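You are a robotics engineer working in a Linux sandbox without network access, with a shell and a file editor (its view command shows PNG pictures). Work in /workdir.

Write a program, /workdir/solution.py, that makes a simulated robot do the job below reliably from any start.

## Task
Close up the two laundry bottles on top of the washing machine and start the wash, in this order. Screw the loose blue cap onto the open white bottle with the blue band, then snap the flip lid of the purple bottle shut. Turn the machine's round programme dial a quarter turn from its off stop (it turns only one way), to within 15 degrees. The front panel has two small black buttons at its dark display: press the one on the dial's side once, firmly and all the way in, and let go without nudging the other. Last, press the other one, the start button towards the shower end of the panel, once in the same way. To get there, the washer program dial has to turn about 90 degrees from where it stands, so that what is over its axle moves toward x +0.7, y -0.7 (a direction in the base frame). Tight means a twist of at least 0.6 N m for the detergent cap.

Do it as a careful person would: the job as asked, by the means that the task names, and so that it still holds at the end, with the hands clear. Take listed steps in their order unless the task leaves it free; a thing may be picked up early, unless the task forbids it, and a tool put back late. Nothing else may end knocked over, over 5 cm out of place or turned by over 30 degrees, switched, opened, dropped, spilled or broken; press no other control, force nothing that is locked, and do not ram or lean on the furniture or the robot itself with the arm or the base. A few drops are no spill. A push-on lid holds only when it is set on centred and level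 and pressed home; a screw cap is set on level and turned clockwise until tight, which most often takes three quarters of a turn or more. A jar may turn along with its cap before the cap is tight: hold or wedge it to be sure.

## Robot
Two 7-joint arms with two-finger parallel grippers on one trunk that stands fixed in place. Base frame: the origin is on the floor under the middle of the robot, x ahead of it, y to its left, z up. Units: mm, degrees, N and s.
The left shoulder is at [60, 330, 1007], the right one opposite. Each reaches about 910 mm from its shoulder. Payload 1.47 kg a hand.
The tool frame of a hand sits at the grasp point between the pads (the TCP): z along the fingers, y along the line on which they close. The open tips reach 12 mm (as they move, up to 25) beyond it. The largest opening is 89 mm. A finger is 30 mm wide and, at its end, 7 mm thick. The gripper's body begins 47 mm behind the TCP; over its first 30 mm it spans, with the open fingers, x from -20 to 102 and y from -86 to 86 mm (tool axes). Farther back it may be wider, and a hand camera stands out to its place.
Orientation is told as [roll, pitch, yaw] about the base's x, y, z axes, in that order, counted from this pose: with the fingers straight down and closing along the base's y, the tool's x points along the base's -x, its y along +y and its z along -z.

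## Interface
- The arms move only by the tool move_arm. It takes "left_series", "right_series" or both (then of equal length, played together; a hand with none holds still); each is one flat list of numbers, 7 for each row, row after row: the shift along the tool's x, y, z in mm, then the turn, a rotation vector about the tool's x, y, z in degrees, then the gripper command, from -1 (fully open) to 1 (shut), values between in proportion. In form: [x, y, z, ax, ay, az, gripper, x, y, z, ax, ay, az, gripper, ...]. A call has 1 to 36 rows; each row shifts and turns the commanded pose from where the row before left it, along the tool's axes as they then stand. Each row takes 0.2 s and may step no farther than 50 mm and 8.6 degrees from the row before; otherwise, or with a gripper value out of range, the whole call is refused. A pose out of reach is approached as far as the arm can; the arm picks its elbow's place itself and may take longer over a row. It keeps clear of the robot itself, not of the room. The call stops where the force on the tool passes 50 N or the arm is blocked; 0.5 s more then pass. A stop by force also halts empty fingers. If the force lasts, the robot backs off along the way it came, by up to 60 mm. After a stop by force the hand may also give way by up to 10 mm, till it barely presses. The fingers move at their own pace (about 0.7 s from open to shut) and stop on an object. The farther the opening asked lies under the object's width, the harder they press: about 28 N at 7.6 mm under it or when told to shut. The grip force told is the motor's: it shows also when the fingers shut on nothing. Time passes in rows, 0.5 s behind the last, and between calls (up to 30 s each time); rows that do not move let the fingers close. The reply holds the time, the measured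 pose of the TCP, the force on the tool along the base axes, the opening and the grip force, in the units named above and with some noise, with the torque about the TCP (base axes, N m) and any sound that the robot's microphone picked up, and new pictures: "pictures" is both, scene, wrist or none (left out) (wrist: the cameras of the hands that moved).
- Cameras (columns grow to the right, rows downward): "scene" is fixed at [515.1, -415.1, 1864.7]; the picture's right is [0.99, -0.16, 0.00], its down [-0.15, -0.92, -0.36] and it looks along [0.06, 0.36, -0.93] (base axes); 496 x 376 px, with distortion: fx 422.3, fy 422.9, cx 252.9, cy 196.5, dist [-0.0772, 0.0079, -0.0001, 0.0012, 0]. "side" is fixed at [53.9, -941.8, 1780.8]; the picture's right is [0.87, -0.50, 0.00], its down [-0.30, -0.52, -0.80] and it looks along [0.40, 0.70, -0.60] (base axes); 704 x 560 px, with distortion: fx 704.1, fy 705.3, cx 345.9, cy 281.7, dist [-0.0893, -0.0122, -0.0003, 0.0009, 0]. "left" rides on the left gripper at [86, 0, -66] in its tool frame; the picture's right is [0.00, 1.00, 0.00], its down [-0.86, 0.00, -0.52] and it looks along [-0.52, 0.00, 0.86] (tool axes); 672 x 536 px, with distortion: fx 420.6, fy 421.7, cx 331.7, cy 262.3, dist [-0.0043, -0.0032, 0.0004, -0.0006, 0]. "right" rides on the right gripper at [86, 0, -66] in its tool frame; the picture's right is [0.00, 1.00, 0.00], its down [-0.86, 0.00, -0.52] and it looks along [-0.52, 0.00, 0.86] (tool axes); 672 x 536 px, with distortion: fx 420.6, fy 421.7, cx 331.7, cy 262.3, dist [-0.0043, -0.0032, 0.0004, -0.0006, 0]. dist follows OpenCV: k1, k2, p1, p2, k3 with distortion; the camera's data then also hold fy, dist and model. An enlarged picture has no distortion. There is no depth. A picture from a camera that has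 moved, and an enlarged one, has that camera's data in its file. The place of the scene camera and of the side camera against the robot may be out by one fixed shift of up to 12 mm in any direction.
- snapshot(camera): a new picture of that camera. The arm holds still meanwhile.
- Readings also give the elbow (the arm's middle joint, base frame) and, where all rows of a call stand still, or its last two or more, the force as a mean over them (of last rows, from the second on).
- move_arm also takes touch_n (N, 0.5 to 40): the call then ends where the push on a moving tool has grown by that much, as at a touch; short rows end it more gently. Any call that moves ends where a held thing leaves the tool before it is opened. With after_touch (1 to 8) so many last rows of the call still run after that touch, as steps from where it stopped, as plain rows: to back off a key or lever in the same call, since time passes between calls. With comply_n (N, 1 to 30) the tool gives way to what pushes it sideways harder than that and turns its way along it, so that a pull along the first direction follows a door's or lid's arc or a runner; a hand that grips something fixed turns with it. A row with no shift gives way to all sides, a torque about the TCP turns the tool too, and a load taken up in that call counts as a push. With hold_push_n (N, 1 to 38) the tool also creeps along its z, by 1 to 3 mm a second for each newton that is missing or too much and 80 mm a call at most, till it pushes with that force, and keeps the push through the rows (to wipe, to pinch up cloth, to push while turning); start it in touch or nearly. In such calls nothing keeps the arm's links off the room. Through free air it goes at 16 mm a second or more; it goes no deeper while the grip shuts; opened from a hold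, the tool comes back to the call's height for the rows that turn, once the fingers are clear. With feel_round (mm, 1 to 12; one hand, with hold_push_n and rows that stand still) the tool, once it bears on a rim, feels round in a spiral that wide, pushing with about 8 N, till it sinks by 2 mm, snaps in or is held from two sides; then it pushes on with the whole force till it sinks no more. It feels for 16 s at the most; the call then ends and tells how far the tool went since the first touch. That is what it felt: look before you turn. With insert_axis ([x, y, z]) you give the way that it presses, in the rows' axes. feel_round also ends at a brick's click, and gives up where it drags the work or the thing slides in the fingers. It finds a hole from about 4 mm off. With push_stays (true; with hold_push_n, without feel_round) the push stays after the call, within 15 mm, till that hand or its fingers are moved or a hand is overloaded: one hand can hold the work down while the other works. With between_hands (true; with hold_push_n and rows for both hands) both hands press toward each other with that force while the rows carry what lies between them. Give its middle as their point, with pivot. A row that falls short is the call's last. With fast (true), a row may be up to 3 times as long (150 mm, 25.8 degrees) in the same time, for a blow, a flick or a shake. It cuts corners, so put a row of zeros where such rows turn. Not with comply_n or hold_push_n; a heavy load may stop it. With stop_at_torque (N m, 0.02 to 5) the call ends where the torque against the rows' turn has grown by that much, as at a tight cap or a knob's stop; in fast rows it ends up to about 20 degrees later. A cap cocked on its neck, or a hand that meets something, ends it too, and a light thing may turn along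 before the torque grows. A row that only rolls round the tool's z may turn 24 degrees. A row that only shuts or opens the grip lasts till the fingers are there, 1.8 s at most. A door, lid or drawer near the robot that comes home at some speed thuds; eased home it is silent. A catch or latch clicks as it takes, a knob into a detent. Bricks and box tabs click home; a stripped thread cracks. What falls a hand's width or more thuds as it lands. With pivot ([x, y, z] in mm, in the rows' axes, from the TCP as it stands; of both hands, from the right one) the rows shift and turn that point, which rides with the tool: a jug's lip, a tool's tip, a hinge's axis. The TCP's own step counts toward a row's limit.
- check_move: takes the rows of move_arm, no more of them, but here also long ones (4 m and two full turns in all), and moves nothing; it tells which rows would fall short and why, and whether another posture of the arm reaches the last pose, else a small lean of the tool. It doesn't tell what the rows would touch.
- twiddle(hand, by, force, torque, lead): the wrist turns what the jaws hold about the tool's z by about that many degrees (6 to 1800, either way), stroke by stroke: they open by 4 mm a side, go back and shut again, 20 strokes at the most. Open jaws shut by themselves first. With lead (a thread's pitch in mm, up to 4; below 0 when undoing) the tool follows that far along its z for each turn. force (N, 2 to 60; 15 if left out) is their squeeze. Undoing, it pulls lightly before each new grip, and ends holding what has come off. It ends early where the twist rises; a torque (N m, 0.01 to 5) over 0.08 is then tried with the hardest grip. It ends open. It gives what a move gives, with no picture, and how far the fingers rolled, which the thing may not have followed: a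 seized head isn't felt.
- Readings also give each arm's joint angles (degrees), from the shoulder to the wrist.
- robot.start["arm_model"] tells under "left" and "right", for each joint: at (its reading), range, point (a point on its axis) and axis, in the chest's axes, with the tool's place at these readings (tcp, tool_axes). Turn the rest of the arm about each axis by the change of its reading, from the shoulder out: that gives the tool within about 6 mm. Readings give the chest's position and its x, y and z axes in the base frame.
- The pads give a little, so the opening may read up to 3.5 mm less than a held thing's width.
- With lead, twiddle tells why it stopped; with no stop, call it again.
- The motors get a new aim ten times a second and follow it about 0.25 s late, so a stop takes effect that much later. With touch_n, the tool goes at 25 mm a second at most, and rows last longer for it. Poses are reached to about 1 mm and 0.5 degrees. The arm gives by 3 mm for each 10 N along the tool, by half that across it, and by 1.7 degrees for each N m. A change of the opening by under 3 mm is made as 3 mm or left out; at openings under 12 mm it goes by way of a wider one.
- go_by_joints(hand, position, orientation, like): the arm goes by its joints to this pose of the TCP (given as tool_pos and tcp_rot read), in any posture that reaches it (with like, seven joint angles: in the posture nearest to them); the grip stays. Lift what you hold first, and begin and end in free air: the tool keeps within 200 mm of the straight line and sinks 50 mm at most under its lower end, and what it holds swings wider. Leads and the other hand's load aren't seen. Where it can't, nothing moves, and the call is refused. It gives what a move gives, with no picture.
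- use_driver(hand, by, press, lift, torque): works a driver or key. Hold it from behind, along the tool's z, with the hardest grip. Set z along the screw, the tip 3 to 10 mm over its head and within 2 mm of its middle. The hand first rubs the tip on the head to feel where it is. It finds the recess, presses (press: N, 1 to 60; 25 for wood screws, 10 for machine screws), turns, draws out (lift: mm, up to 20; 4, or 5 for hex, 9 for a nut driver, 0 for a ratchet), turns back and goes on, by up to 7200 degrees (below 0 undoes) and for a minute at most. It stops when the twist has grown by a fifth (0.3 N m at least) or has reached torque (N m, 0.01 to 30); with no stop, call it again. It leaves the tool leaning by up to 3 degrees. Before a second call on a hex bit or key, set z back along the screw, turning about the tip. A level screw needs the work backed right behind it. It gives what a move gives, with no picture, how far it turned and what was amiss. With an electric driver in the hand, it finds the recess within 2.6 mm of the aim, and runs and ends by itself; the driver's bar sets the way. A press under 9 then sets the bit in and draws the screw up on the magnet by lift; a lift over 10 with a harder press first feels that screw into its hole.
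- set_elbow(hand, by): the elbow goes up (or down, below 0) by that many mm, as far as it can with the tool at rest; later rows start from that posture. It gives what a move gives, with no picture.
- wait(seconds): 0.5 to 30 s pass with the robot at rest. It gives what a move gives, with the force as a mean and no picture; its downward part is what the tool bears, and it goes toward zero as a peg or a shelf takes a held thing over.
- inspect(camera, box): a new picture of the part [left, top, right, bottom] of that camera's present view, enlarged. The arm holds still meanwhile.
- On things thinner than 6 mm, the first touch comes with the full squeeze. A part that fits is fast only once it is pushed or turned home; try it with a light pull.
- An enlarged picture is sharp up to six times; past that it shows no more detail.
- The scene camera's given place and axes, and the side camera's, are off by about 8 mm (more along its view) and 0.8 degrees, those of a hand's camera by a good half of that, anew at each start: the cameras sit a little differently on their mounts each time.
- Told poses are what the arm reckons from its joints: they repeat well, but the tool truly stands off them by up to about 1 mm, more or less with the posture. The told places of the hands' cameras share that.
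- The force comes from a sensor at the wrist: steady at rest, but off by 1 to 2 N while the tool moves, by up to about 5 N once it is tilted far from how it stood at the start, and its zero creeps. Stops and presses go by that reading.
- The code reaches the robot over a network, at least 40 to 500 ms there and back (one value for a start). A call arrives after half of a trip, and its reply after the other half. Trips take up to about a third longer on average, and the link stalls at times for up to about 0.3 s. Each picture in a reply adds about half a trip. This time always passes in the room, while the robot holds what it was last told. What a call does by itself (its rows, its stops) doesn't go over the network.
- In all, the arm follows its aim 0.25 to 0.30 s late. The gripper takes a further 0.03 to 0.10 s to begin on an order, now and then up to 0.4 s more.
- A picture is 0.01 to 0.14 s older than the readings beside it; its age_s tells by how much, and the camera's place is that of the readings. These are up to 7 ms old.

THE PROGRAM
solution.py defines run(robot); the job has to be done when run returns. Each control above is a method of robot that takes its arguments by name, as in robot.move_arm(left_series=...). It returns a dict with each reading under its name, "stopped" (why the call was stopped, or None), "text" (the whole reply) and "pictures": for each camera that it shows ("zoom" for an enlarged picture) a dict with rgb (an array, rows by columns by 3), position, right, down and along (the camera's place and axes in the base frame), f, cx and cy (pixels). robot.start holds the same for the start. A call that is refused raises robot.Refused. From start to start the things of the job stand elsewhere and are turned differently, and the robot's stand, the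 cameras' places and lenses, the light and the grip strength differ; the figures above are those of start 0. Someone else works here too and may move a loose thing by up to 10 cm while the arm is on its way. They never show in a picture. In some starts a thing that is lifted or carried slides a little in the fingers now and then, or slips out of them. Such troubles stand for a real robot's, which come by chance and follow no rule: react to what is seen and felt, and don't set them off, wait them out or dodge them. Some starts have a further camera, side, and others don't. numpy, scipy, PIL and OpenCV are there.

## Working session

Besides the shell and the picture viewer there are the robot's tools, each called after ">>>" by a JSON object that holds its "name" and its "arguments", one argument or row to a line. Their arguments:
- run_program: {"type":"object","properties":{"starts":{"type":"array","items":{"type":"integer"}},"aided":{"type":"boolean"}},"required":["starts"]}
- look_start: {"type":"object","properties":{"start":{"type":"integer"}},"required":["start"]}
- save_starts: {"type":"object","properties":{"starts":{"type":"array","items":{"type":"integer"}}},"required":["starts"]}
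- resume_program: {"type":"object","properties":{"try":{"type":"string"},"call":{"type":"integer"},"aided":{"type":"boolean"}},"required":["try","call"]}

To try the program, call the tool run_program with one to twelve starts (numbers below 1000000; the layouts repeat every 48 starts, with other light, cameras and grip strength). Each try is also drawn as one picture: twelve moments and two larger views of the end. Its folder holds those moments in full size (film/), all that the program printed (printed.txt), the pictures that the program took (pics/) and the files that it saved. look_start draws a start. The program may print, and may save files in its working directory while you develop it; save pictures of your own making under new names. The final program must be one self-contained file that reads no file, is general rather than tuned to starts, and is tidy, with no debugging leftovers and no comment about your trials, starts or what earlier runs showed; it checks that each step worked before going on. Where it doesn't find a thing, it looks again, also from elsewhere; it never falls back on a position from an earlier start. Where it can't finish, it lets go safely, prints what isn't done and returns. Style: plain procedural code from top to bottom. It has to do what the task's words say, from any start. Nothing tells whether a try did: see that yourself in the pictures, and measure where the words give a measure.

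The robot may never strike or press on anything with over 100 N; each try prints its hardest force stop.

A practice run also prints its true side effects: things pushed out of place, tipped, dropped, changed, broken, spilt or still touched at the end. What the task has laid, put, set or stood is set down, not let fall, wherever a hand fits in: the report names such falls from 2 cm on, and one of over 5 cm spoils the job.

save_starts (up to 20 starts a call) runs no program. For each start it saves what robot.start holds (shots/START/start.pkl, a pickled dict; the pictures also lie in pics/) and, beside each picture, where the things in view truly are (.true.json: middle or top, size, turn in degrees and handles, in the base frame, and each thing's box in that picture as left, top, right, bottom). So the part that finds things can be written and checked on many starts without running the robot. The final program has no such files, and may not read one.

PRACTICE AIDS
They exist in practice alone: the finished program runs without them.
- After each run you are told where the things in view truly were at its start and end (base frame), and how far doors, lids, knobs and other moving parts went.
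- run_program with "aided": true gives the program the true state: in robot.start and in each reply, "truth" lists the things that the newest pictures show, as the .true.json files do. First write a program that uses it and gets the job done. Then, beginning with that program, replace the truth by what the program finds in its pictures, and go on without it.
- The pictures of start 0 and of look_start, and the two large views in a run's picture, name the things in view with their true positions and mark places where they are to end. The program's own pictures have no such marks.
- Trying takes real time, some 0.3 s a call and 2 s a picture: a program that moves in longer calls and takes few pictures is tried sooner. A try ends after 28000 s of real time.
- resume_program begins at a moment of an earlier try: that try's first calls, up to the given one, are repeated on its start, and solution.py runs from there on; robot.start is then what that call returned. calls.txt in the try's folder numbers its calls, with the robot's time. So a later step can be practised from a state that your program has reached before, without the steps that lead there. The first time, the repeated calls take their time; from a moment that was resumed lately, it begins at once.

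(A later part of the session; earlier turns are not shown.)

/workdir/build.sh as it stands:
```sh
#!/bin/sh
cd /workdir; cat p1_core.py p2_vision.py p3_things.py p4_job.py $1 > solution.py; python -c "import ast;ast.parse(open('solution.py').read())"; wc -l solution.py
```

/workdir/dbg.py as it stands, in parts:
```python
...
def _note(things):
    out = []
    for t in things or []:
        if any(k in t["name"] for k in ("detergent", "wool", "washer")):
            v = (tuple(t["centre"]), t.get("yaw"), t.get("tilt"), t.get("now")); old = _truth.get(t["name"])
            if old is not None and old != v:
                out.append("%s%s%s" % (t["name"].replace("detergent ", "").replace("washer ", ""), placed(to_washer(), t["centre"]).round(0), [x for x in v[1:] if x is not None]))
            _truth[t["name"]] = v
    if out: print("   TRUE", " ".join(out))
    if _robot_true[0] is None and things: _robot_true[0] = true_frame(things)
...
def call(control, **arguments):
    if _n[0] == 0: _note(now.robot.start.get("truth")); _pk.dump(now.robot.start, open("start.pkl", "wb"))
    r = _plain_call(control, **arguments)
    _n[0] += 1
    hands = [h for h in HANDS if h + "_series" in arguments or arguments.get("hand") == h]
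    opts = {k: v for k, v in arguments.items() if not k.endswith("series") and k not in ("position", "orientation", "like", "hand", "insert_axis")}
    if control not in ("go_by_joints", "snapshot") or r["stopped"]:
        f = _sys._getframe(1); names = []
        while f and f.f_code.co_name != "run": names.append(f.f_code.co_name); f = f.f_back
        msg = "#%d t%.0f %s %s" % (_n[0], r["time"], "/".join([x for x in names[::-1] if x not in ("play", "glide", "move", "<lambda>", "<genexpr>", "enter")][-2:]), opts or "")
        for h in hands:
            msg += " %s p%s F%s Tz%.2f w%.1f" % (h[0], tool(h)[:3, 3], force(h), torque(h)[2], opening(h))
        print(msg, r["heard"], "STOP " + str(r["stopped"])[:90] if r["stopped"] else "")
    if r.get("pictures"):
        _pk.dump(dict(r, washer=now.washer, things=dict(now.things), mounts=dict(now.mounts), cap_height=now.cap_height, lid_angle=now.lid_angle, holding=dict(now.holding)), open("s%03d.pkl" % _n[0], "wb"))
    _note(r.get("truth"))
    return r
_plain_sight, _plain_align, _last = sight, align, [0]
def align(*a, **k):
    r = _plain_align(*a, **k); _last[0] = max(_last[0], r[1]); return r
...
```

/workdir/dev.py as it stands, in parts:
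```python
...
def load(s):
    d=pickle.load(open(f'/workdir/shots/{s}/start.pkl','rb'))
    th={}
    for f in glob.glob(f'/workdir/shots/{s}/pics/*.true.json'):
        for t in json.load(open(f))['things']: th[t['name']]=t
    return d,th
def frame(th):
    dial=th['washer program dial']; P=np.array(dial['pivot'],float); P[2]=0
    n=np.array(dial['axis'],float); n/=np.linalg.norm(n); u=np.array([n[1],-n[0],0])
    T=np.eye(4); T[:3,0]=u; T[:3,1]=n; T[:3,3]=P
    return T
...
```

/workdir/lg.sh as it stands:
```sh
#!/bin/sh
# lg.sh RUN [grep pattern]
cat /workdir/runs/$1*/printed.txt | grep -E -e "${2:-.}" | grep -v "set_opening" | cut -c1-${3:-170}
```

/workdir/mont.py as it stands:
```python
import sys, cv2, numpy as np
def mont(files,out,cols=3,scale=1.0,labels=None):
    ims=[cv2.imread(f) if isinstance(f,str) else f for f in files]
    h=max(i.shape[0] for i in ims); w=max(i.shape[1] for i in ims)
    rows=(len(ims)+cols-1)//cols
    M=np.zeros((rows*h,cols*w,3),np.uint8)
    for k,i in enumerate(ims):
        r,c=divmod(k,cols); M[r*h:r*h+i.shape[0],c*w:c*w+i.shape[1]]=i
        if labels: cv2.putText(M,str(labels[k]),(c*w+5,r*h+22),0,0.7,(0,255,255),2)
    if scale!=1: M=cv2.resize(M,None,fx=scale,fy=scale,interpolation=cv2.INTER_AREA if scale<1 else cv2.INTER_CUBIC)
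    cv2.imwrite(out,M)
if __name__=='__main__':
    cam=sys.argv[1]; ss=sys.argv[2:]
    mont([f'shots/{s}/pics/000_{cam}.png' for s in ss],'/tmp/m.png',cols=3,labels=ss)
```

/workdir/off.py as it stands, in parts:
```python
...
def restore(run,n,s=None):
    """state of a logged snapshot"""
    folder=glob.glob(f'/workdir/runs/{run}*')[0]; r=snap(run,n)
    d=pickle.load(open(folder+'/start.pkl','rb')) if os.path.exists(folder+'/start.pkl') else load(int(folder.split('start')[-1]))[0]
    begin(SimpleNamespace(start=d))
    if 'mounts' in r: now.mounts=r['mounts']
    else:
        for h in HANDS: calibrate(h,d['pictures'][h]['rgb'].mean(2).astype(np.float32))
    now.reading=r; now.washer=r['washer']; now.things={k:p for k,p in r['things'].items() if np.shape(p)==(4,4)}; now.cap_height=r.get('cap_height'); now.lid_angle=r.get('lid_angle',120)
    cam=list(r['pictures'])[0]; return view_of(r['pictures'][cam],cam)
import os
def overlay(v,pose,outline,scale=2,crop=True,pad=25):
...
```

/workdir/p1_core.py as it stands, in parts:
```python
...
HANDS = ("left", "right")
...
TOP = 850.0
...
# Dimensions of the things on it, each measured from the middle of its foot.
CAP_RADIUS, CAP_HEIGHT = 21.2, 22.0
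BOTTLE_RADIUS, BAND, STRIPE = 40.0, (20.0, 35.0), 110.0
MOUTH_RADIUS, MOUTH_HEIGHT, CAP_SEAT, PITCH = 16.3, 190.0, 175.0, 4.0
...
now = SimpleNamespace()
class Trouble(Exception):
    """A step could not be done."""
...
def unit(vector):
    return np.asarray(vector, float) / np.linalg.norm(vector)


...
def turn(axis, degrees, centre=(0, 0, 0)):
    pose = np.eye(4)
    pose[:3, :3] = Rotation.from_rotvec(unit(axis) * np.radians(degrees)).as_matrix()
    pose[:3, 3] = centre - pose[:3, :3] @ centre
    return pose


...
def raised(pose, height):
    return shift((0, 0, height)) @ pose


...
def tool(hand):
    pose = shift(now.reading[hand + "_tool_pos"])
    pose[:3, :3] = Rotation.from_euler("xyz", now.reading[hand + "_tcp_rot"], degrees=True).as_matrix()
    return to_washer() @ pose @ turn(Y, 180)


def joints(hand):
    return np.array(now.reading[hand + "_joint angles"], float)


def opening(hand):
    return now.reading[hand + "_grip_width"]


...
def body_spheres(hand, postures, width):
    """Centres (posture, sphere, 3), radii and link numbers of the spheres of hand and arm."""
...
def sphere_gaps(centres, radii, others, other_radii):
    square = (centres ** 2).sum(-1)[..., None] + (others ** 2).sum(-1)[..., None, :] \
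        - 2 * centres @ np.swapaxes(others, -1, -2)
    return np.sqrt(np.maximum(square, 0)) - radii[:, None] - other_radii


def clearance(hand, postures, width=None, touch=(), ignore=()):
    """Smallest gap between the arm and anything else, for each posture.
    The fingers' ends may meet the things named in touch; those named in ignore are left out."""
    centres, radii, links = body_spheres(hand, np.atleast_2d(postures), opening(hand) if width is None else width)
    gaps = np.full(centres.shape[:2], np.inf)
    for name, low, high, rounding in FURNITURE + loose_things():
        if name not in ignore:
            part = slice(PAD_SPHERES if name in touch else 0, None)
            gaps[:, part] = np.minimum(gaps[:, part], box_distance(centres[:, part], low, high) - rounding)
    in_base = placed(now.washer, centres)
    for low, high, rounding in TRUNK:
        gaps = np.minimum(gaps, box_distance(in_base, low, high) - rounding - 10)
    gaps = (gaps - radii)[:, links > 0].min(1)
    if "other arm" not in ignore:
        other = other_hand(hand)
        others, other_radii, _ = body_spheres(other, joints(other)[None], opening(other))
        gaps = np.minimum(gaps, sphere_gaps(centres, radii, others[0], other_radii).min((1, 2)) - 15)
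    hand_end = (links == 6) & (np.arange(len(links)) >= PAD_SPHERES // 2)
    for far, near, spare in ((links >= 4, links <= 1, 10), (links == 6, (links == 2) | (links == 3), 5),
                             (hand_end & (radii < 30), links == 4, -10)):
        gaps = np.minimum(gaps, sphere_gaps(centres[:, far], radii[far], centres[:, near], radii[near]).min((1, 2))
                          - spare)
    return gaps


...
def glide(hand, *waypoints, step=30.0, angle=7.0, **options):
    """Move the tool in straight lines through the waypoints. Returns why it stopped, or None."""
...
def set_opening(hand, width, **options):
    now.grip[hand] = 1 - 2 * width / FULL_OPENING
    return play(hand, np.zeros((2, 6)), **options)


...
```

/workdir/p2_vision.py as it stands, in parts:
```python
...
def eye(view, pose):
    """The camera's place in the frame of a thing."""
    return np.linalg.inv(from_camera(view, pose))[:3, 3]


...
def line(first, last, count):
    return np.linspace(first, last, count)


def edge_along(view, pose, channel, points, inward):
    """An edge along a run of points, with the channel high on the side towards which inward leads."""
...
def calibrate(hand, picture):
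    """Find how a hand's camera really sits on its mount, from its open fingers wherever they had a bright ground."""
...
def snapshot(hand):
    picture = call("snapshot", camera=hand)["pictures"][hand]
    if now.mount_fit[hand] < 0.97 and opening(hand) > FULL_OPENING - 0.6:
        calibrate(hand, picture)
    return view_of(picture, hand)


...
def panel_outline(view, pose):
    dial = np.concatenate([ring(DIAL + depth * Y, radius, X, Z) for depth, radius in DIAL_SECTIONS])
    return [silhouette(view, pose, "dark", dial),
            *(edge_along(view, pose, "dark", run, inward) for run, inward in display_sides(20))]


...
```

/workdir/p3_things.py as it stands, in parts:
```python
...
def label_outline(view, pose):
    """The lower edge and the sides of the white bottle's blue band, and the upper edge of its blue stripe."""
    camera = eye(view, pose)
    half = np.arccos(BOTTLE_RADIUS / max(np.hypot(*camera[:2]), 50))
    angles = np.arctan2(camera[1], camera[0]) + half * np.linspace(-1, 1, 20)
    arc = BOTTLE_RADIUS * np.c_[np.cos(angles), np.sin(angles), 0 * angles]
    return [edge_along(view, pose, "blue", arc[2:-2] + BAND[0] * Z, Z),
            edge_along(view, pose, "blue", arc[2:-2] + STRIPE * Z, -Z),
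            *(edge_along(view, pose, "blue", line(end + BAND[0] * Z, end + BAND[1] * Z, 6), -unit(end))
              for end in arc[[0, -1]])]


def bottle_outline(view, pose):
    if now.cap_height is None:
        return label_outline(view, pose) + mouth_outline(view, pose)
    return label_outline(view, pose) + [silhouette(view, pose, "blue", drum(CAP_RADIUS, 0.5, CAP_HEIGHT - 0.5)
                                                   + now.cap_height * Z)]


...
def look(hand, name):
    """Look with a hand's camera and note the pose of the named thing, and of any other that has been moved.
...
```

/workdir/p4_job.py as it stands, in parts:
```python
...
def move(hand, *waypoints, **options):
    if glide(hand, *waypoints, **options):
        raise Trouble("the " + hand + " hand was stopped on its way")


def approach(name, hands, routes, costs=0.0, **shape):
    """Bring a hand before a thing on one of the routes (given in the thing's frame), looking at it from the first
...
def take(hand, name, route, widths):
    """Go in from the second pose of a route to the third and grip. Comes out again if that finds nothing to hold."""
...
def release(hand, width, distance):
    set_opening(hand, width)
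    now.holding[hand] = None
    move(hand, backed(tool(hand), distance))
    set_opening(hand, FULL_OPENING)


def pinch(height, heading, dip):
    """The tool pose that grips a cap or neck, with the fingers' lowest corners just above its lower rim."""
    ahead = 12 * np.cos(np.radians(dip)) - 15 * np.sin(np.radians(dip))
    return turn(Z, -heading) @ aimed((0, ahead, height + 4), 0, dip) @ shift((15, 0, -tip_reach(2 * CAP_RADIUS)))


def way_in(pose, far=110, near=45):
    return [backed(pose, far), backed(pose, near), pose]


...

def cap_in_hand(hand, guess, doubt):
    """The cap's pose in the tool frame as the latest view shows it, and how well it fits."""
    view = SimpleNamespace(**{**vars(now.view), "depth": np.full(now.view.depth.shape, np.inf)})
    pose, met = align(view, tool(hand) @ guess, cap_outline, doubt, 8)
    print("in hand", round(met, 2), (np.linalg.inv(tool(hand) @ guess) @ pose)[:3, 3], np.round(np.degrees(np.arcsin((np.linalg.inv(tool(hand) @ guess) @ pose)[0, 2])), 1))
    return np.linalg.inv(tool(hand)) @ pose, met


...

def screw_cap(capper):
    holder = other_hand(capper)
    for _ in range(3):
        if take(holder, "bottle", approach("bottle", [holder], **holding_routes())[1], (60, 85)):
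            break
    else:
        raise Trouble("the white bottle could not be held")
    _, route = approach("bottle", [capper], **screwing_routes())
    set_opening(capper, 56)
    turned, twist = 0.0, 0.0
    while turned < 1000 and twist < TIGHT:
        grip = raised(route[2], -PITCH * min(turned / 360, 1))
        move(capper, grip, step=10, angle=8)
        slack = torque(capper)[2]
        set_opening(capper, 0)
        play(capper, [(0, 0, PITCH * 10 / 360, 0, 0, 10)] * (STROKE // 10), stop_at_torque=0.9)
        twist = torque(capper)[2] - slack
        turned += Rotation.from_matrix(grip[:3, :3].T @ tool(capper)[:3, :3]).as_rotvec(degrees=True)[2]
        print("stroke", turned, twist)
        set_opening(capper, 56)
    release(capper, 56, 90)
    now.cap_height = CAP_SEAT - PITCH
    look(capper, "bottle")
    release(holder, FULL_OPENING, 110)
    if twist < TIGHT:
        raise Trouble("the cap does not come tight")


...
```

View /tmp/m.png

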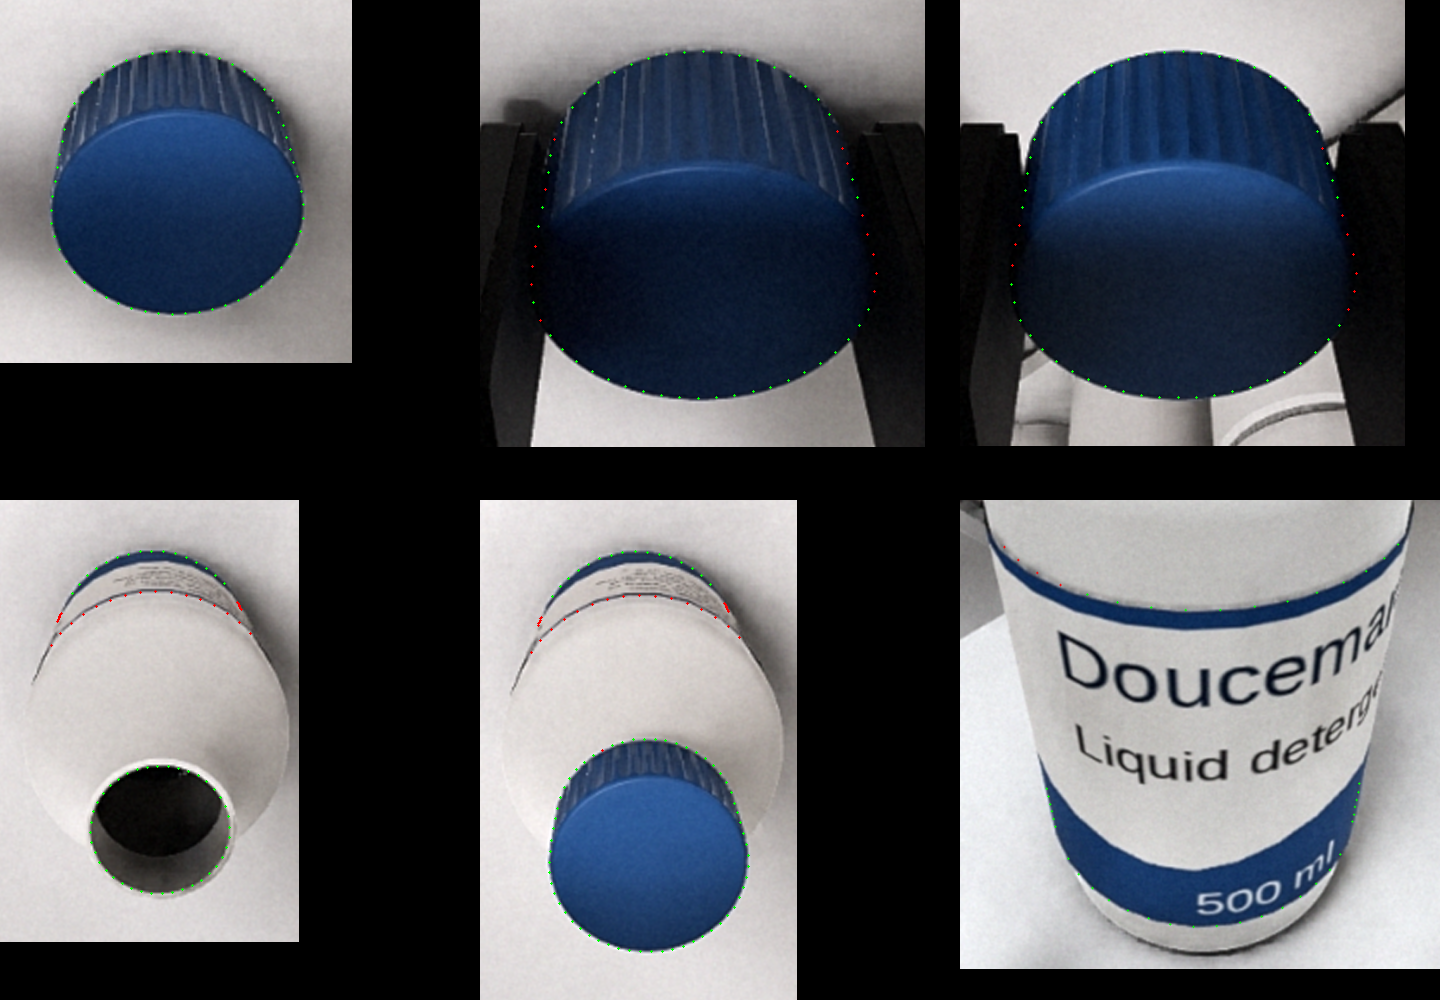

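```bash
cd /workdir && python - <<'EOF'
s=open('p1_core.py').read()
s=s.replace('''        others, other_radii, _ = body_spheres(other, joints(other)[None], opening(other))
        gaps = np.minimum(gaps, sphere_gaps(centres, radii, others[0], other_radii).min((1, 2)) - 15)
''','''        others, spare = body_spheres(other, joints(other)[None], opening(other)), 8 * (links < 6)
        gaps = np.minimum(gaps, sphere_gaps(centres, radii + spare, others[0][0], others[1] + spare).min((1, 2)))
''').replace("CAP_RADIUS, CAP_HEIGHT = 21.2, 22.0","CAP_RADIUS, CAP_HEIGHT = 20.9, 22.0")
open('p1_core.py','w').write(s)
s=open('p3_things.py').read()
a=s.index("    return [edge_along(view, pose, \"blue\", arc[2:-2] + BAND[0]"); b=s.index("def bottle_outline")
s=s[:a]+'''    edges = [edge_along(view, pose, "blue", arc[2:-2] + BAND[0] * Z, Z)]
    if unit(camera - STRIPE * Z)[2] < 0.85:
        edges += [edge_along(view, pose, "blue", line(end + BAND[0] * Z, end + BAND[1] * Z, 6), -unit(end))
                  for end in arc[[0, -1]]] + [edge_along(view, pose, "blue", arc[2:-2] + STRIPE * Z, -Z)]
    return edges


'''+s[b:]
open('p3_things.py','w').write(s)
s=open('p4_job.py').read()
a=s.index("def cap_in_hand("); b=s.index("def screw_cap")
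s=s[:a]+'''def cap_in_hand(hand, guess):
    """The held cap's pose in the tool frame as the latest view shows it. It can slide and tilt between the pads."""
    view = SimpleNamespace(**{**vars(now.view), "depth": np.full(now.view.depth.shape, np.inf)})
    pose, met = align(view, tool(hand) @ guess, cap_outline, (4, 0.5, 4, 0, 4, 0), 8)
    print("in hand", round(met, 2), (np.linalg.inv(tool(hand) @ guess) @ pose)[:3, 3], np.round(np.degrees(np.arcsin((np.linalg.inv(tool(hand) @ guess) @ pose)[0, 2])), 1))
    return np.linalg.inv(tool(hand)) @ pose


def pick_cap(hand):
    """Lift the cap. Returns its pose in the tool frame, with its y along the tool's, and how it first looked there."""
    grips = [(heading, dip) for heading in range(0, 360, 20) for dip in (90, 75, 60, 45)]
    poses = [pinch(0, *grip) for grip in grips]
    for _ in range(3):
        _, route = approach("cap", [hand], [way_in(pose) + [raised(pose, 60)] for pose in poses],
                            [0.5 * (90 - dip) for _, dip in grips], width=64, touch=("cap", "washer"))
        set_opening(hand, 64)
        if take(hand, "cap", route, (38, 47)):
            cap = now.things.pop("cap")
            cap[:3, :3] = np.c_[np.cross(route[2][:3, 1], Z), route[2][:3, 1], Z]
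            in_hand = np.linalg.inv(tool(hand)) @ cap
            in_hand[1, 3] = 0
            now.view = snapshot(hand)
            first_seen = cap_in_hand(hand, in_hand)
            glide(hand, route[3], step=15)
            return in_hand, first_seen
    raise Trouble("the cap could not be gripped")


def set_cap_on(hand):
    """Fetch the cap and set it on the bottle's neck. Returns whether it sits there."""
    in_hand, seen = pick_cap(hand)
    for _ in range(3):
        poses = [turn(Z, angle) @ raised(np.linalg.inv(in_hand), MOUTH_HEIGHT) for angle in range(0, 360, 15)]
        routes = [way_in(pose, 110, 90)[:2] + [raised(pose, 10), raised(pose, -15)] for pose in poses]
        _, route = approach("bottle", [hand], routes, touch=("bottle",))
        if opening(hand) < 38:
            raise Trouble("cap lost")
        slide = cap_in_hand(hand, seen) @ np.linalg.inv(seen)
        in_hand, seen, route = slide @ in_hand, slide @ seen, route @ np.linalg.inv(slide)
        if slide[0, 0] > np.cos(np.radians(4)):
            break
    move(hand, route[2], step=15)
    glide(hand, raised(route[3], -3), step=2, touch_n=3)
    height = (tool(hand) @ in_hand)[2, 3] - TOP
    print("cap height", height)
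    if height > CAP_SEAT + 6:
        raise Trouble("cap on rim")
    now.cap_height = CAP_SEAT
    release(hand, 64, 90)
    return look(hand, "bottle")


'''+s[b:]
open('p4_job.py','w').write(s)
s=open('dbg.py').read()
s=s.replace('''    _note(r.get("truth"))
    return r''','''    if control != "go_by_joints": _note(r.get("truth"))
    return r''').replace("if old is not None and old != v:","if old is not None and old != v and (np.abs(np.subtract(old[0], v[0])).max() > 1 or old[2:] != v[2:] or abs((old[1] or 0) - (v[1] or 0)) > 2):")
s=s.replace('''            _truth[t["name"]] = v''','''            _truth[t["name"]] = v''')
open('dbg.py','w').write(s)
EOF
./build.sh dbg.py
```

```text
1313 solution.py
```

>>> {"name": "run_program", "arguments": {
  "starts": [14],
  "aided": true
}}

```text
start 14: the program ran to its end; ended at 210 s after 118 calls; force stops 0; side effects: none; picture: runs/018_start14/film.png
truly, at the start (base frame, mm): detergent bottle middle [504.0, 40.0, 945.0], turned 19.0 degrees; wool wash flip lid middle [737.0, -97.0, 1098.0], turned to 120.0 degrees (shut 0.0, open 150.0); washer program dial middle [519.0, -184.0, 783.0], turned to 0.0 degrees (shut 0.0, open 310.0); washer temperature button middle [625.0, -269.0, 758.0], slid to -0.0 (shut 0.0, open 3.0); washer start button middle [705.0, -348.0, 758.0], slid to -0.0 (shut 0.0, open 3.0); toilet roll middle [750.0, 212.0, 1172.0], turned -72.0 degrees; detergent cap middle [566.0, -71.0, 861.0], turned -135.0 degrees; toilet roll middle [757.0, 205.0, 1027.0], turned -41.0 degrees; wool wash middle [714.0, -120.0, 966.0], turned -45.0 degrees; toilet roll middle [854.0, 117.0, 1172.0], turned -25.0 degrees; left tall cabinet door middle [667.0, 184.0, 1586.0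], turned to 0.0 degrees (shut 0.0, open 105.0); toilet roll middle [844.0, 128.0, 1027.0], turned 53.0 degrees
truly, at the end (base frame, mm): detergent bottle middle [504.0, 40.0, 945.0], turned 18.0 degrees; wool wash flip lid middle [714.0, -120.0, 1087.0], turned to -0.0 degrees (shut 0.0, open 150.0); washer program dial middle [519.0, -184.0, 783.0], turned to 89.2 degrees (shut 0.0, open 310.0); washer temperature button middle [625.0, -269.0, 758.0], slid to -0.0 (shut 0.0, open 3.0); washer start button middle [705.0, -348.0, 758.0], slid to -0.0 (shut 0.0, open 3.0); detergent cap middle [504.0, 40.0, 1032.0], turned -109.0 degrees; wool wash middle [714.0, -120.0, 967.0], turned -45.0 degrees; toilet roll middle [854.0, 117.0, 1172.0], turned -25.0 degrees; toilet roll middle [750.0, 212.0, 1172.0], turned -72.0 degrees; jar lid middle [866.0, -124.0, 991.0], turned -135.0 degrees; toilet roll middle [844.0, 128.0, 1027.0], turned 53.0 degrees; toilet roll middle [757.0, 205.0, 1027.0], turned -41.0 degrees; toilet roll middle [921.0, 42.0, 1027.0], turned 147.0 degrees; scent bead jar middle [866.0, -124.0, 917.0], turned -135.0 degrees; toilet roll middle [839.0, 126.0, 929.0], turned 6.0 degrees; wool wash middle [858.0, 192.0, 1406.0], turned -47.0 degrees
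truly, parts that move: wool wash flip lid turns from 0 (shut) to 150 (open) degrees: 120 at the start, -0 to 120 on the way, -0 at the end; washer program dial turns from 0 (shut) to 310 (open) degrees: 0 at the start, 0 to 89.2 on the way, 89.2 at the end; washer temperature button slides from 0 (shut) to 3 (open) mm: -0 at the start, -0 to -0 on the way, -0 at the end; washer start button slides from 0 (shut) to 3 (open) mm: -0 at the start, -0 to -0 on the way, -0 at the end; left tall cabinet door turns from 0 (shut) to 105 (open) degrees: 0 at the start, 0 to 0 on the way, 0 at the end; detergent drawer slides from 0 (shut) to 170 (open) mm: 0 at the start, 0 to 0 on the way, 0 at the end; washer door turns from 0 (shut) to 125 (open) degrees: 0 at the start, 0 to 0 on the way, 0 at the end
rt[-0.4 -0.1  2.4]
#97 t176 press_button/approach  r p[ 120.1 -103.6  771.5] F[ 0.4 -0.1  0.7] Tz0.02 w88.8  
   see#98 panel 1.00 [-6.  -7.4  2. ] yaw0.5 err dial[-0.4 -1.8  2. ] start[-0.5 -0.2  2. ]
#99 t179 press_button/set_opening  r p[ 120.1 -103.6  771.6] F[ 0.2 -0.4  0.6] Tz0.00 w0.0  
   see#100 panel 1.00 [-6.  -7.3  2. ] yaw0.5 err dial[-0.4 -1.7  2. ] start[-0.5 -0.1  2. ]
#101 t181 press_button  r p[134.  -46.7 754.2] F[ 0.3 -0.3  1. ] Tz0.02 w0.0  
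#102 t185 press_button {'touch_n': 16, 'after_touch': 3} r p[133.9 -62.  755.5] F[ 0.6 -0.1  1. ] Tz0.05 w0.0 click 
#103 t186 press_button  r p[ 120.1 -103.4  771.2] F[0.8 0.1 0.7] Tz0.08 w0.0  
   see#104 panel 1.00 [-6.  -7.4  1.9] yaw0.6 err dial[-0.4 -1.7  1.9] start[-0.5 -0.   1.9]
button temperature True 0.33458646616541354 0.0
#105 t188 press_button  r p[ 113.5 -141.4  780.8] F[ 0.6 -0.4  0.9] Tz0.04 w0.0  
#106 t191 press_button/set_opening  r p[ 113.5 -141.   780.8] F[ 0.7 -0.3  0.9] Tz0.07 w88.8  
#107 t192 go_to/go_to  r p[ 225.3 -139.8  780.5] F[ 0.4 -0.3  0.5] Tz0.03 w88.8  
   TRUE wool wash[ -33.  483. 1406.][-47.0, 0]
   go right True head11 dip14 gap39 res25 score35 calls1 cpu0.1
   TRUE wool wash[ 87. 161. 967.][-45.0, 0] wool wash[ -33.  483. 1406.][-47.0, 0]
   see#108 panel 1.00 [-5.2 -8.7  1.7] yaw0.8 err dial[ 0.4 -3.1  1.7] start[ 0.2 -0.6  1.7]
#109 t195 press_button/approach  r p[ 234.9 -102.5  771.4] F[0.7 0.  0.8] Tz0.07 w88.8  
   TRUE wool wash[ 87. 161. 967.][-45.0, 0]
   see#110 panel 0.97 [-5.5 -8.3  1.4] yaw0.7 err dial[ 0.2 -2.7  1.4] start[ 0.  -0.3  1.4]
#111 t198 press_button/set_opening  r p[ 234.9 -102.4  771.5] F[0.5 0.1 1. ] Tz0.03 w0.0  
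   see#112 panel 0.97 [-5.4 -8.3  1.4] yaw0.7 err dial[ 0.2 -2.6  1.4] start[ 0.  -0.3  1.4]
#113 t200 press_button  r p[247.  -45.1 754.1] F[0.7 0.1 1.1] Tz0.06 w0.0  
#114 t205 press_button {'touch_n': 16, 'after_touch': 3} r p[247.6 -60.8 754.5] F[ 0.8 -0.2  0.8] Tz0.08 w0.0 click 
#115 t206 press_button  r p[ 233.4 -102.5  770.2] F[0.1 0.  0.9] Tz-0.01 w0.0  
   see#116 panel 0.97 [-5.5 -8.7  1.3] yaw0.7 err dial[ 0.2 -3.   1.3] start[-0.  -0.7  1.3]
button start True 0.19360902255639098 0.3656015037593985
#117 t208 press_button  r p[ 227.3 -140.7  780.3] F[ 0.8 -0.2  0.8] Tz0.07 w0.0  
   TRUE wool wash[ -33.  483. 1406.][-47.0, 0]
#118 t210 press_button/set_opening  r p[ 227.1 -140.9  779.8] F[ 0.8 -0.1  0.8] Tz0.08 w88.8  
   TRUE wool wash[ 87. 161. 967.][-45.0, 0] wool wash[ -33.  483. 1406.][-47.0, 0]
All done.
```

```bash
cd /workdir && sed -i 's/        if any(k in t\["name"\] for k in ("detergent", "wool", "washer")):/        if any(k in t["name"] for k in ("detergent", "wool", "washer")) and t["centre"][2] < 1350:/' dbg.py && ./lg.sh 018 | sed -n '9,200p' | grep -v "TRUE wool wash\[" | head -90 | cut -c1-150
```

```text
   see#6 cap 1.00 [-52.6  91.3 850. ] yaw0.0 err[-0.2  0.9]
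#7 t16 pick_cap/approach  l p[-51.7  91.  922.4] F[-0.1  0.2 -0.1] Tz0.01 w88.8  
   see#8 bottle 0.65 none
   see#8 cap 1.00 [-52.7  91.  850. ] yaw0.0 err[-0.2  0.6]
#10 t21 pick_cap/take {'touch_n': 6} l p[-52.6  91.3 877.9] F[-0.   0.3  0.1] Tz0.00 w64.1  
in hand 0.83 [ 0.7 -0.1 -2. ] -0.5
#13 t25 set_cap_on/pick_cap  l p[-52.3  90.5 937.6] F[-0.3 -0.4 -0.1] Tz-0.01 w42.8  
   TRUE cap[-52.  90. 920.][-135.0, 1]
   go left True head135 dip90 gap18 res32 score36 calls5 cpu0.1
   TRUE cap[-173.  128. 1161.][-120.0, 0]
   see#19 bottle 0.98 [-174.6  126.1  850. ] yaw0.0 err[0.3 1.4]
   see#19 purple 1.00 [ 87.5 161.7 850. ] yaw-0.8 err[0.9 0.9]
#20 t34 set_cap_on/approach  l p[-174.4  126.  1158.4] F[ 0.1 -0.1  0.2] Tz-0.01 w42.8  
   TRUE cap[-174.  125. 1141.][-120.0, 0]
   see#21 bottle 1.00 [-174.5  125.9  850. ] yaw0.0 err[0.4 1.3]
   see#21 purple 0.89 [ 86.6 161.3 850. ] yaw-0.8 err[-0.   0.5]
in hand 0.88 [0.1 0.3 0.1] 0.1
#22 t36 cap_white_bottle/set_cap_on  l p[-174.6  125.9 1078.4] F[ 0.  -0.1  0. ] Tz0.00 w42.8  
   TRUE cap[-175.  125. 1061.][-120.0, 0]
#23 t40 cap_white_bottle/set_cap_on {'touch_n': 3} l p[-174.8  125.4 1053.5] F[-0.2 -0.4  0.4] Tz-0.01 w42.8  STOP stopped in row 15 (left hand): the 
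   TRUE cap[-175.  125. 1036.][-120.0, 0]
cap height 175.44316340564092
#25 t43 set_cap_on/release  l p[-174.7  125.7 1143.1] F[-0.1  0.1 -0.5] Tz-0.01 w63.6  
   see#27 bottle 1.00 [-174.3  125.7  850. ] yaw0.0 err[0.6 1. ]
#28 t50 go_to/go_to  r p[-98.   34.5 936.6] F[-0.4  0.3  1.6] Tz-0.01 w88.8  
   go right True head-40 dip6 gap15 res28 score26 calls1 cpu0.1
   see#29 bottle 0.93 [-174.7  127.4  850. ] yaw0.0 err[0.2 2.7]
#30 t51 screw_cap/approach  r p[-129.2   75.3  931.6] F[0.7 0.7 1.5] Tz0.13 w88.8  
   see#31 bottle 0.95 [-174.7  126.8  850. ] yaw0.0 err[0.2 2.1]
#32 t55 screw_cap/take {'touch_n': 6} r p[-175.6  126.5  924.2] F[0.2 0.2 1.9] Tz0.05 w88.8  
#34 t63 go_to/go_to  l p[-174.4  126.7 1142.1] F[-0.1 -0.1  0. ] Tz0.00 w88.8  
   go left True head90 dip90 gap10 res58 score25 calls1 cpu0.1
   see#35 bottle 0.98 [-175.5  126.2  850. ] yaw0.0 err[-0.6  1.5]
#36 t65 screw_cap/approach  l p[-176.2  126.6 1096.9] F[ 0.1 -0.1  0. ] Tz0.00 w88.8  
   see#37 bottle 0.98 [-176.1  126.1  850. ] yaw0.0 err[-1.3  1.4]
#39 t69 cap_white_bottle/screw_cap  l p[-176.4  126.  1052.8] F[ 0.1 -0.2  0.1] Tz-0.01 w56.0  
#41 t73 cap_white_bottle/screw_cap {'stop_at_torque': 0.9} l p[-175.4  126.4 1051.9] F[ 1.5  0.4 -0.1] Tz0.02 w42.0  
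   TRUE cap[-175.  125. 1035.][149.0, 0]
stroke 89.92150060762694 0.03
#43 t78 cap_white_bottle/screw_cap  l p[-176.   125.4 1051.3] F[ 0.1  0.1 -0.1] Tz-0.01 w56.3  
#45 t82 cap_white_bottle/screw_cap {'stop_at_torque': 0.9} l p[-176.4  125.7 1050.8] F[1.4 0.6 0.8] Tz0.01 w42.8  
   TRUE cap[-176.  125. 1034.][59.0, 0]
stroke 180.04312535433286 0.02
#47 t86 cap_white_bottle/screw_cap  l p[-176.2  125.9 1051.1] F[ 0.3 -0.1 -0.1] Tz0.00 w56.0  
#49 t90 cap_white_bottle/screw_cap {'stop_at_torque': 0.9} l p[-176.1  126.  1050.3] F[0.7 0.3 0. ] Tz-0.01 w42.0  
   TRUE cap[-176.  125. 1033.][-31.0, 0]
stroke 269.9647128563605 -0.01
#51 t95 cap_white_bottle/screw_cap  l p[-176.   126.2 1050.3] F[ 0.4  0.2 -0.2] Tz0.00 w56.0  
#53 t100 cap_white_bottle/screw_cap {'stop_at_torque': 0.9} l p[-175.2  127.  1049.6] F[2.4 1.1 1. ] Tz0.69 w42.0  
   TRUE cap[-175.  125. 1032.][-111.0, 0]
stroke 359.18641273316274 0.69
#56 t104 screw_cap/release  l p[-176.1  125.7 1138.3] F[ 0.2  0.2 -0.3] Tz0.00 w56.3  
   see#58 bottle 0.90 [-174.7  126.   850. ] yaw0.0 err[0.2 1.4]
#60 t109 screw_cap/release  r p[-105.8   42.1  935.9] F[-0.   0.8  1.9] Tz0.07 w88.8  
#62 t115 go_to/go_to  l p[   7.2  232.6 1166.5] F[0.1 0.6 0.1] Tz-0.07 w88.8  
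   go left True head95 dip30 gap10 res58 score23 calls1 cpu0.1
   see#63 purple 1.00 [ 86.6 162.3 850. ] yaw0.1 err[-0.   1.5]
#64 t117 shut_lid/approach  l p[  27.9  224.2 1151.9] F[-0.   0.1 -0.1] Tz-0.01 w88.8  
   see#65 purple 1.00 [ 86.7 162.1 850. ] yaw0.1 err[0.  1.2]
#67 t127 shut_lid {'touch_n': 6} l p[  74.7  148.8 1127. ] F[-0.1  0.1 -0.2] Tz-0.03 w0.0  
   TRUE wool wash flip lid[  87.  163. 1093.][18.7]
#68 t129 shut_lid {'touch_n': 4} l p[  74.8  148.9 1117.9] F[0.6 0.  2.6] Tz-0.01 w0.0  
   TRUE wool wash flip lid[  87.  161. 1089.][5.6]
#69 t132 shut_lid {'hold_push_n': 20} l p[  73.8  148.6 1115.9] F[ 0.  -0.4 20.3] Tz-0.03 w0.0  
   TRUE wool wash flip lid[  87.  161. 1088.][3.6]
#70 t135 shut_lid {'hold_push_n': 28} l p[  73.5  148.  1113.7] F[-2.4 -1.7 27.9] Tz-0.05 w0.0 click 
   TRUE wool wash flip lid[  87.  161. 1087.][-0.0]
#71 t136 shut_lid  l p[  75.   148.2 1114.5] F[-1.8 -0.8  4.8] Tz0.00 w0.0  
#72 t138 shut_lid  l p[  -1.7  157.  1198. ] F[-0.   0.1  0. ] Tz-0.04 w0.0  
   see#74 purple 0.98 [ 85.7 162.6 850. ] yaw-0.2 err[-0.9  1.7]
   go right True head0 dip-0 gap4 res33 score16 calls9 cpu0.3
   see#84 purple 0.91 [ 85.1 160.9 850. ] yaw-5.5 err[-1.5  0. ]
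   see#84 panel 0.80 [-1.4  0.5  2.6] yaw-0.0 err dial[4.  6.1 2.6] start[4.1 5.2 2.6]
#85 t157 turn_dial/approach  r p[ -0.9 -73.3 785. ] F[0.1 0.3 1.5] Tz-0.01 w88.8  
   see#86 purple 0.82 [ 85.6 162.1 850. ] yaw-5.4 err[-1.   1.2]
   see#86 panel 0.65 [2.6 2.4 4.1] yaw-0.2 err dial[8.  8.  4.1] start[8.1 6.6 4.1]
#88 t161 turn_dial/take {'touch_n': 6} r p[  3.3 -32.4 787.3] F[0.4 0.2 1.2] Tz0.02 w65.5  
#90 t167 turn_dial  r p[ -0.1 -32.6 774.9] F[ -3.5   9.8 -18.2] Tz-0.15 w51.2 click 
   TRUE program dial[ -5. -23. 783.][89.1]
   TRUE program dial[ -5. -23. 783.][89.2]
#92 t171 turn_dial/release  r p[   1.4 -102.8  787.1] F[0.5 0.2 1. ] Tz0.04 w65.5  
   see#94 panel 0.80 [-4.  -4.1 -0.8] yaw0.8 err dial[ 1.6  1.5 -0.8] start[ 1.4  4.3 -0.8]
dial -8.473787613971153 87.17278224989394
#95 t175 go_to/go_to  r p[ 116.5 -137.1  777.9] F[ 0.5 -0.1  0.9] Tz0.02 w88.8  
   go right True head11 dip14 gap15 res40 score25 calls1 cpu0.0
   see#96 panel 0.97 [-5.9 -7.8  2.4] yaw0.7 err dial[-0.3 -2.2  2.4] start[-0.4 -0.1  2.4]
#97 t176 press_button/approach  r p[ 120.1 -103.6  771.5] F[ 0.4 -0.1  0.7] Tz0.02 w88.8  
   see#98 panel 1.00 [-6.  -7.4  2. ] yaw0.5 err dial[-0.4 -1.8  2. ] start[-0.5 -0.2  2. ]
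   see#100 panel 1.00 [-6.  -7.3  2. ] yaw0.5 err dial[-0.4 -1.7  2. ] start[-0.5 -0.1  2. ]
#101 t181 press_button  r p[134.  -46.7 754.2] F[ 0.3 -0.3  1. ] Tz0.02 w0.0  
```

View /workdir/runs/018_start14/film.png

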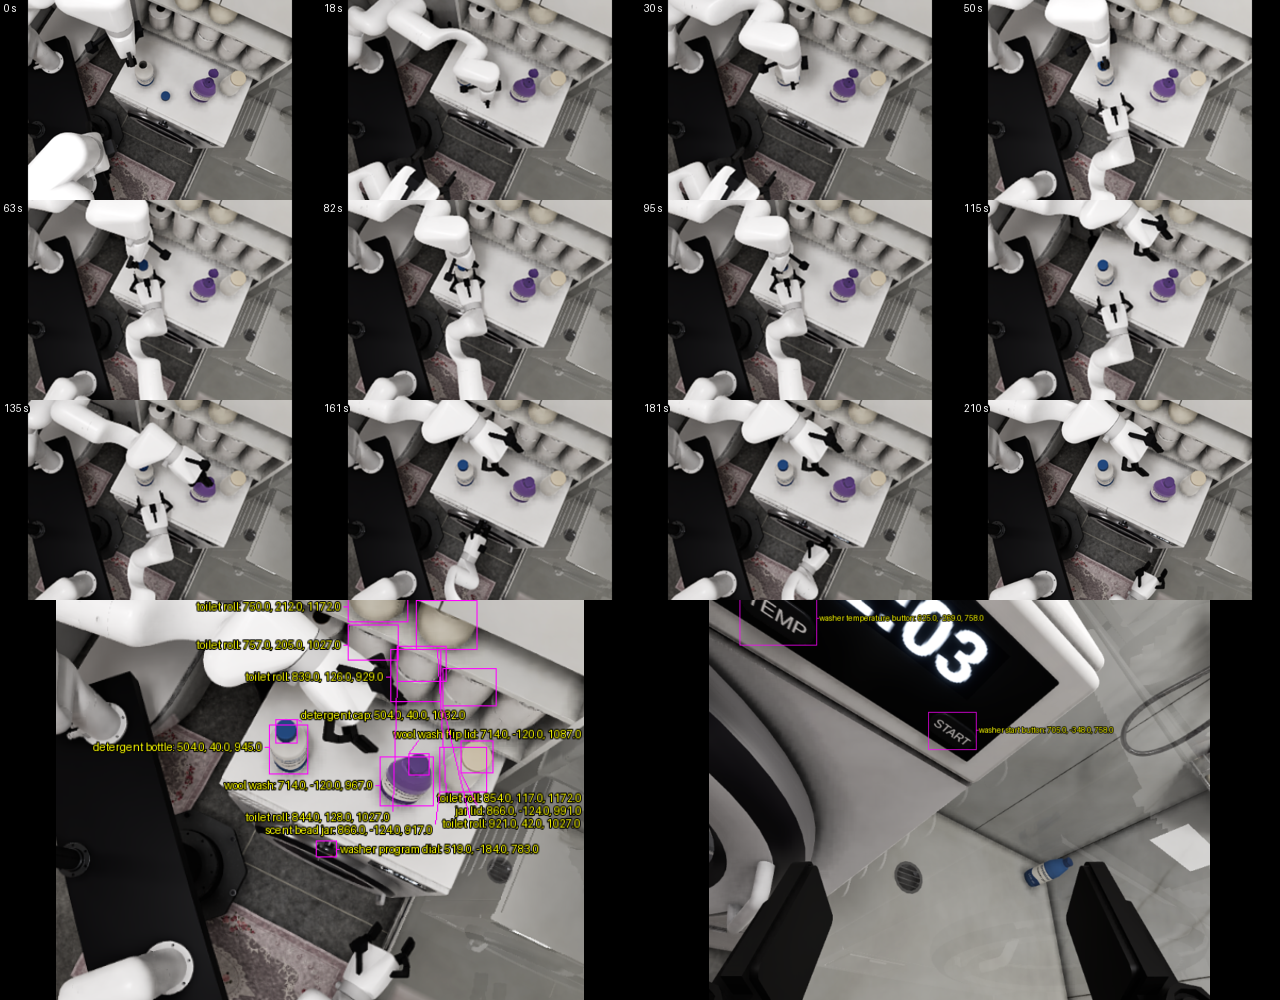

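```bash
cd /workdir && export OMP_NUM_THREADS=1 OPENBLAS_NUM_THREADS=1 && cat > t25.py <<'EOF'
from off import *
ims=[]
for run,n in (('018',84),('018',86),('018',94),('013',53),('013',55),('018',2)):
    v=restore(run,n); d,th=load(14); now.washer=frame(th)
    im=overlay(v,np.eye(4),lambda v,p:panel_outline(v,p)[:1],3,pad=30); k=min(2,480/im.shape[0],480/im.shape[1]); ims.append(cv2.resize(im,None,fx=k,fy=k,interpolation=cv2.INTER_AREA)); print(eye(v,np.eye(4)))
    ims[-1]=np.clip(255*(ims[-1]/255.)**0.6,0,255).astype(np.uint8)
mont(ims,'/tmp/m.png',cols=3)
EOF
python t25.py
```

```text
[ -71.9 -176.   741.9]
[ -72.  -134.1  743.5]
[ -35.7 -162.5  863.6]Traceback (most recent call last):
  File "/workdir/t25.py", line 4, in <module>
    v=restore(run,n); d,th=load(14); now.washer=frame(th)
  File "/workdir/off.py", line 52, in restore
    for h in HANDS: calibrate(h,d['pictures'][h]['rgb'].mean(2).astype(np.float32))
                    ~~~~~~~~~^^^^^^^^^^^^^^^^^^^^^^^^^^^^^^^^^^^^^^^^^^^^^^^^^^^^^^
  File "/workdir/p2_vision.py", line 181, in calibrate
    now.brightest[hand] = np.maximum(now.brightest.get(hand, 0), picture["rgb"].mean(2, np.float32))
                                                                 ~~~~~~~^^^^^^^
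IndexError: only integers, slices (`:`), ellipsis (`...`), numpy.newaxis (`None`) and integer or boolean arrays are valid indices
```

View /tmp/m.png

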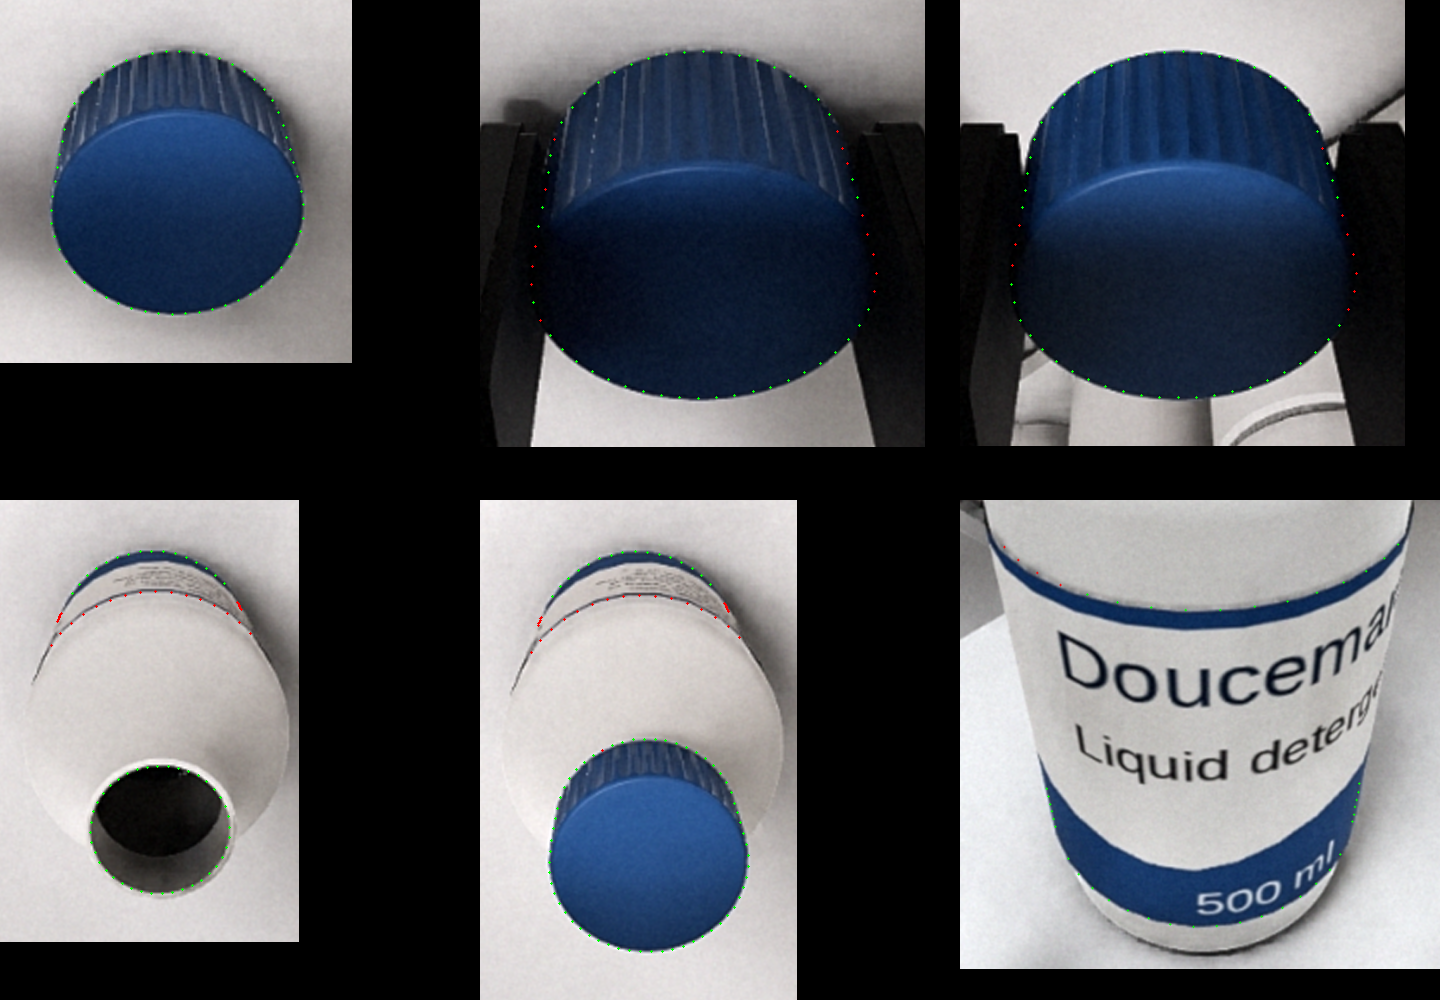

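```bash
cd /workdir && export OMP_NUM_THREADS=1 OPENBLAS_NUM_THREADS=1 && python - <<'EOF'
s=open('off.py').read()
s=s.replace("""    else:
        for h in HANDS: calibrate(h,d['pictures'][h]['rgb'].mean(2).astype(np.float32))
""","")
s=s.replace("cam=list(r['pictures'])[0];","now.holding=r.get('holding',now.holding); cam=list(r['pictures'])[0];")
open('off.py','w').write(s)
EOF
rm /tmp/m.png; python t25.py
```

```text
[ -71.9 -176.   741.9]
[ -72.  -134.1  743.5]
[ -35.7 -162.5  863.6]
[ -59.1 -171.6  846.2]
[ -60.7 -100.2  845.7]
[ -44.1 -233.  1440.3]
```

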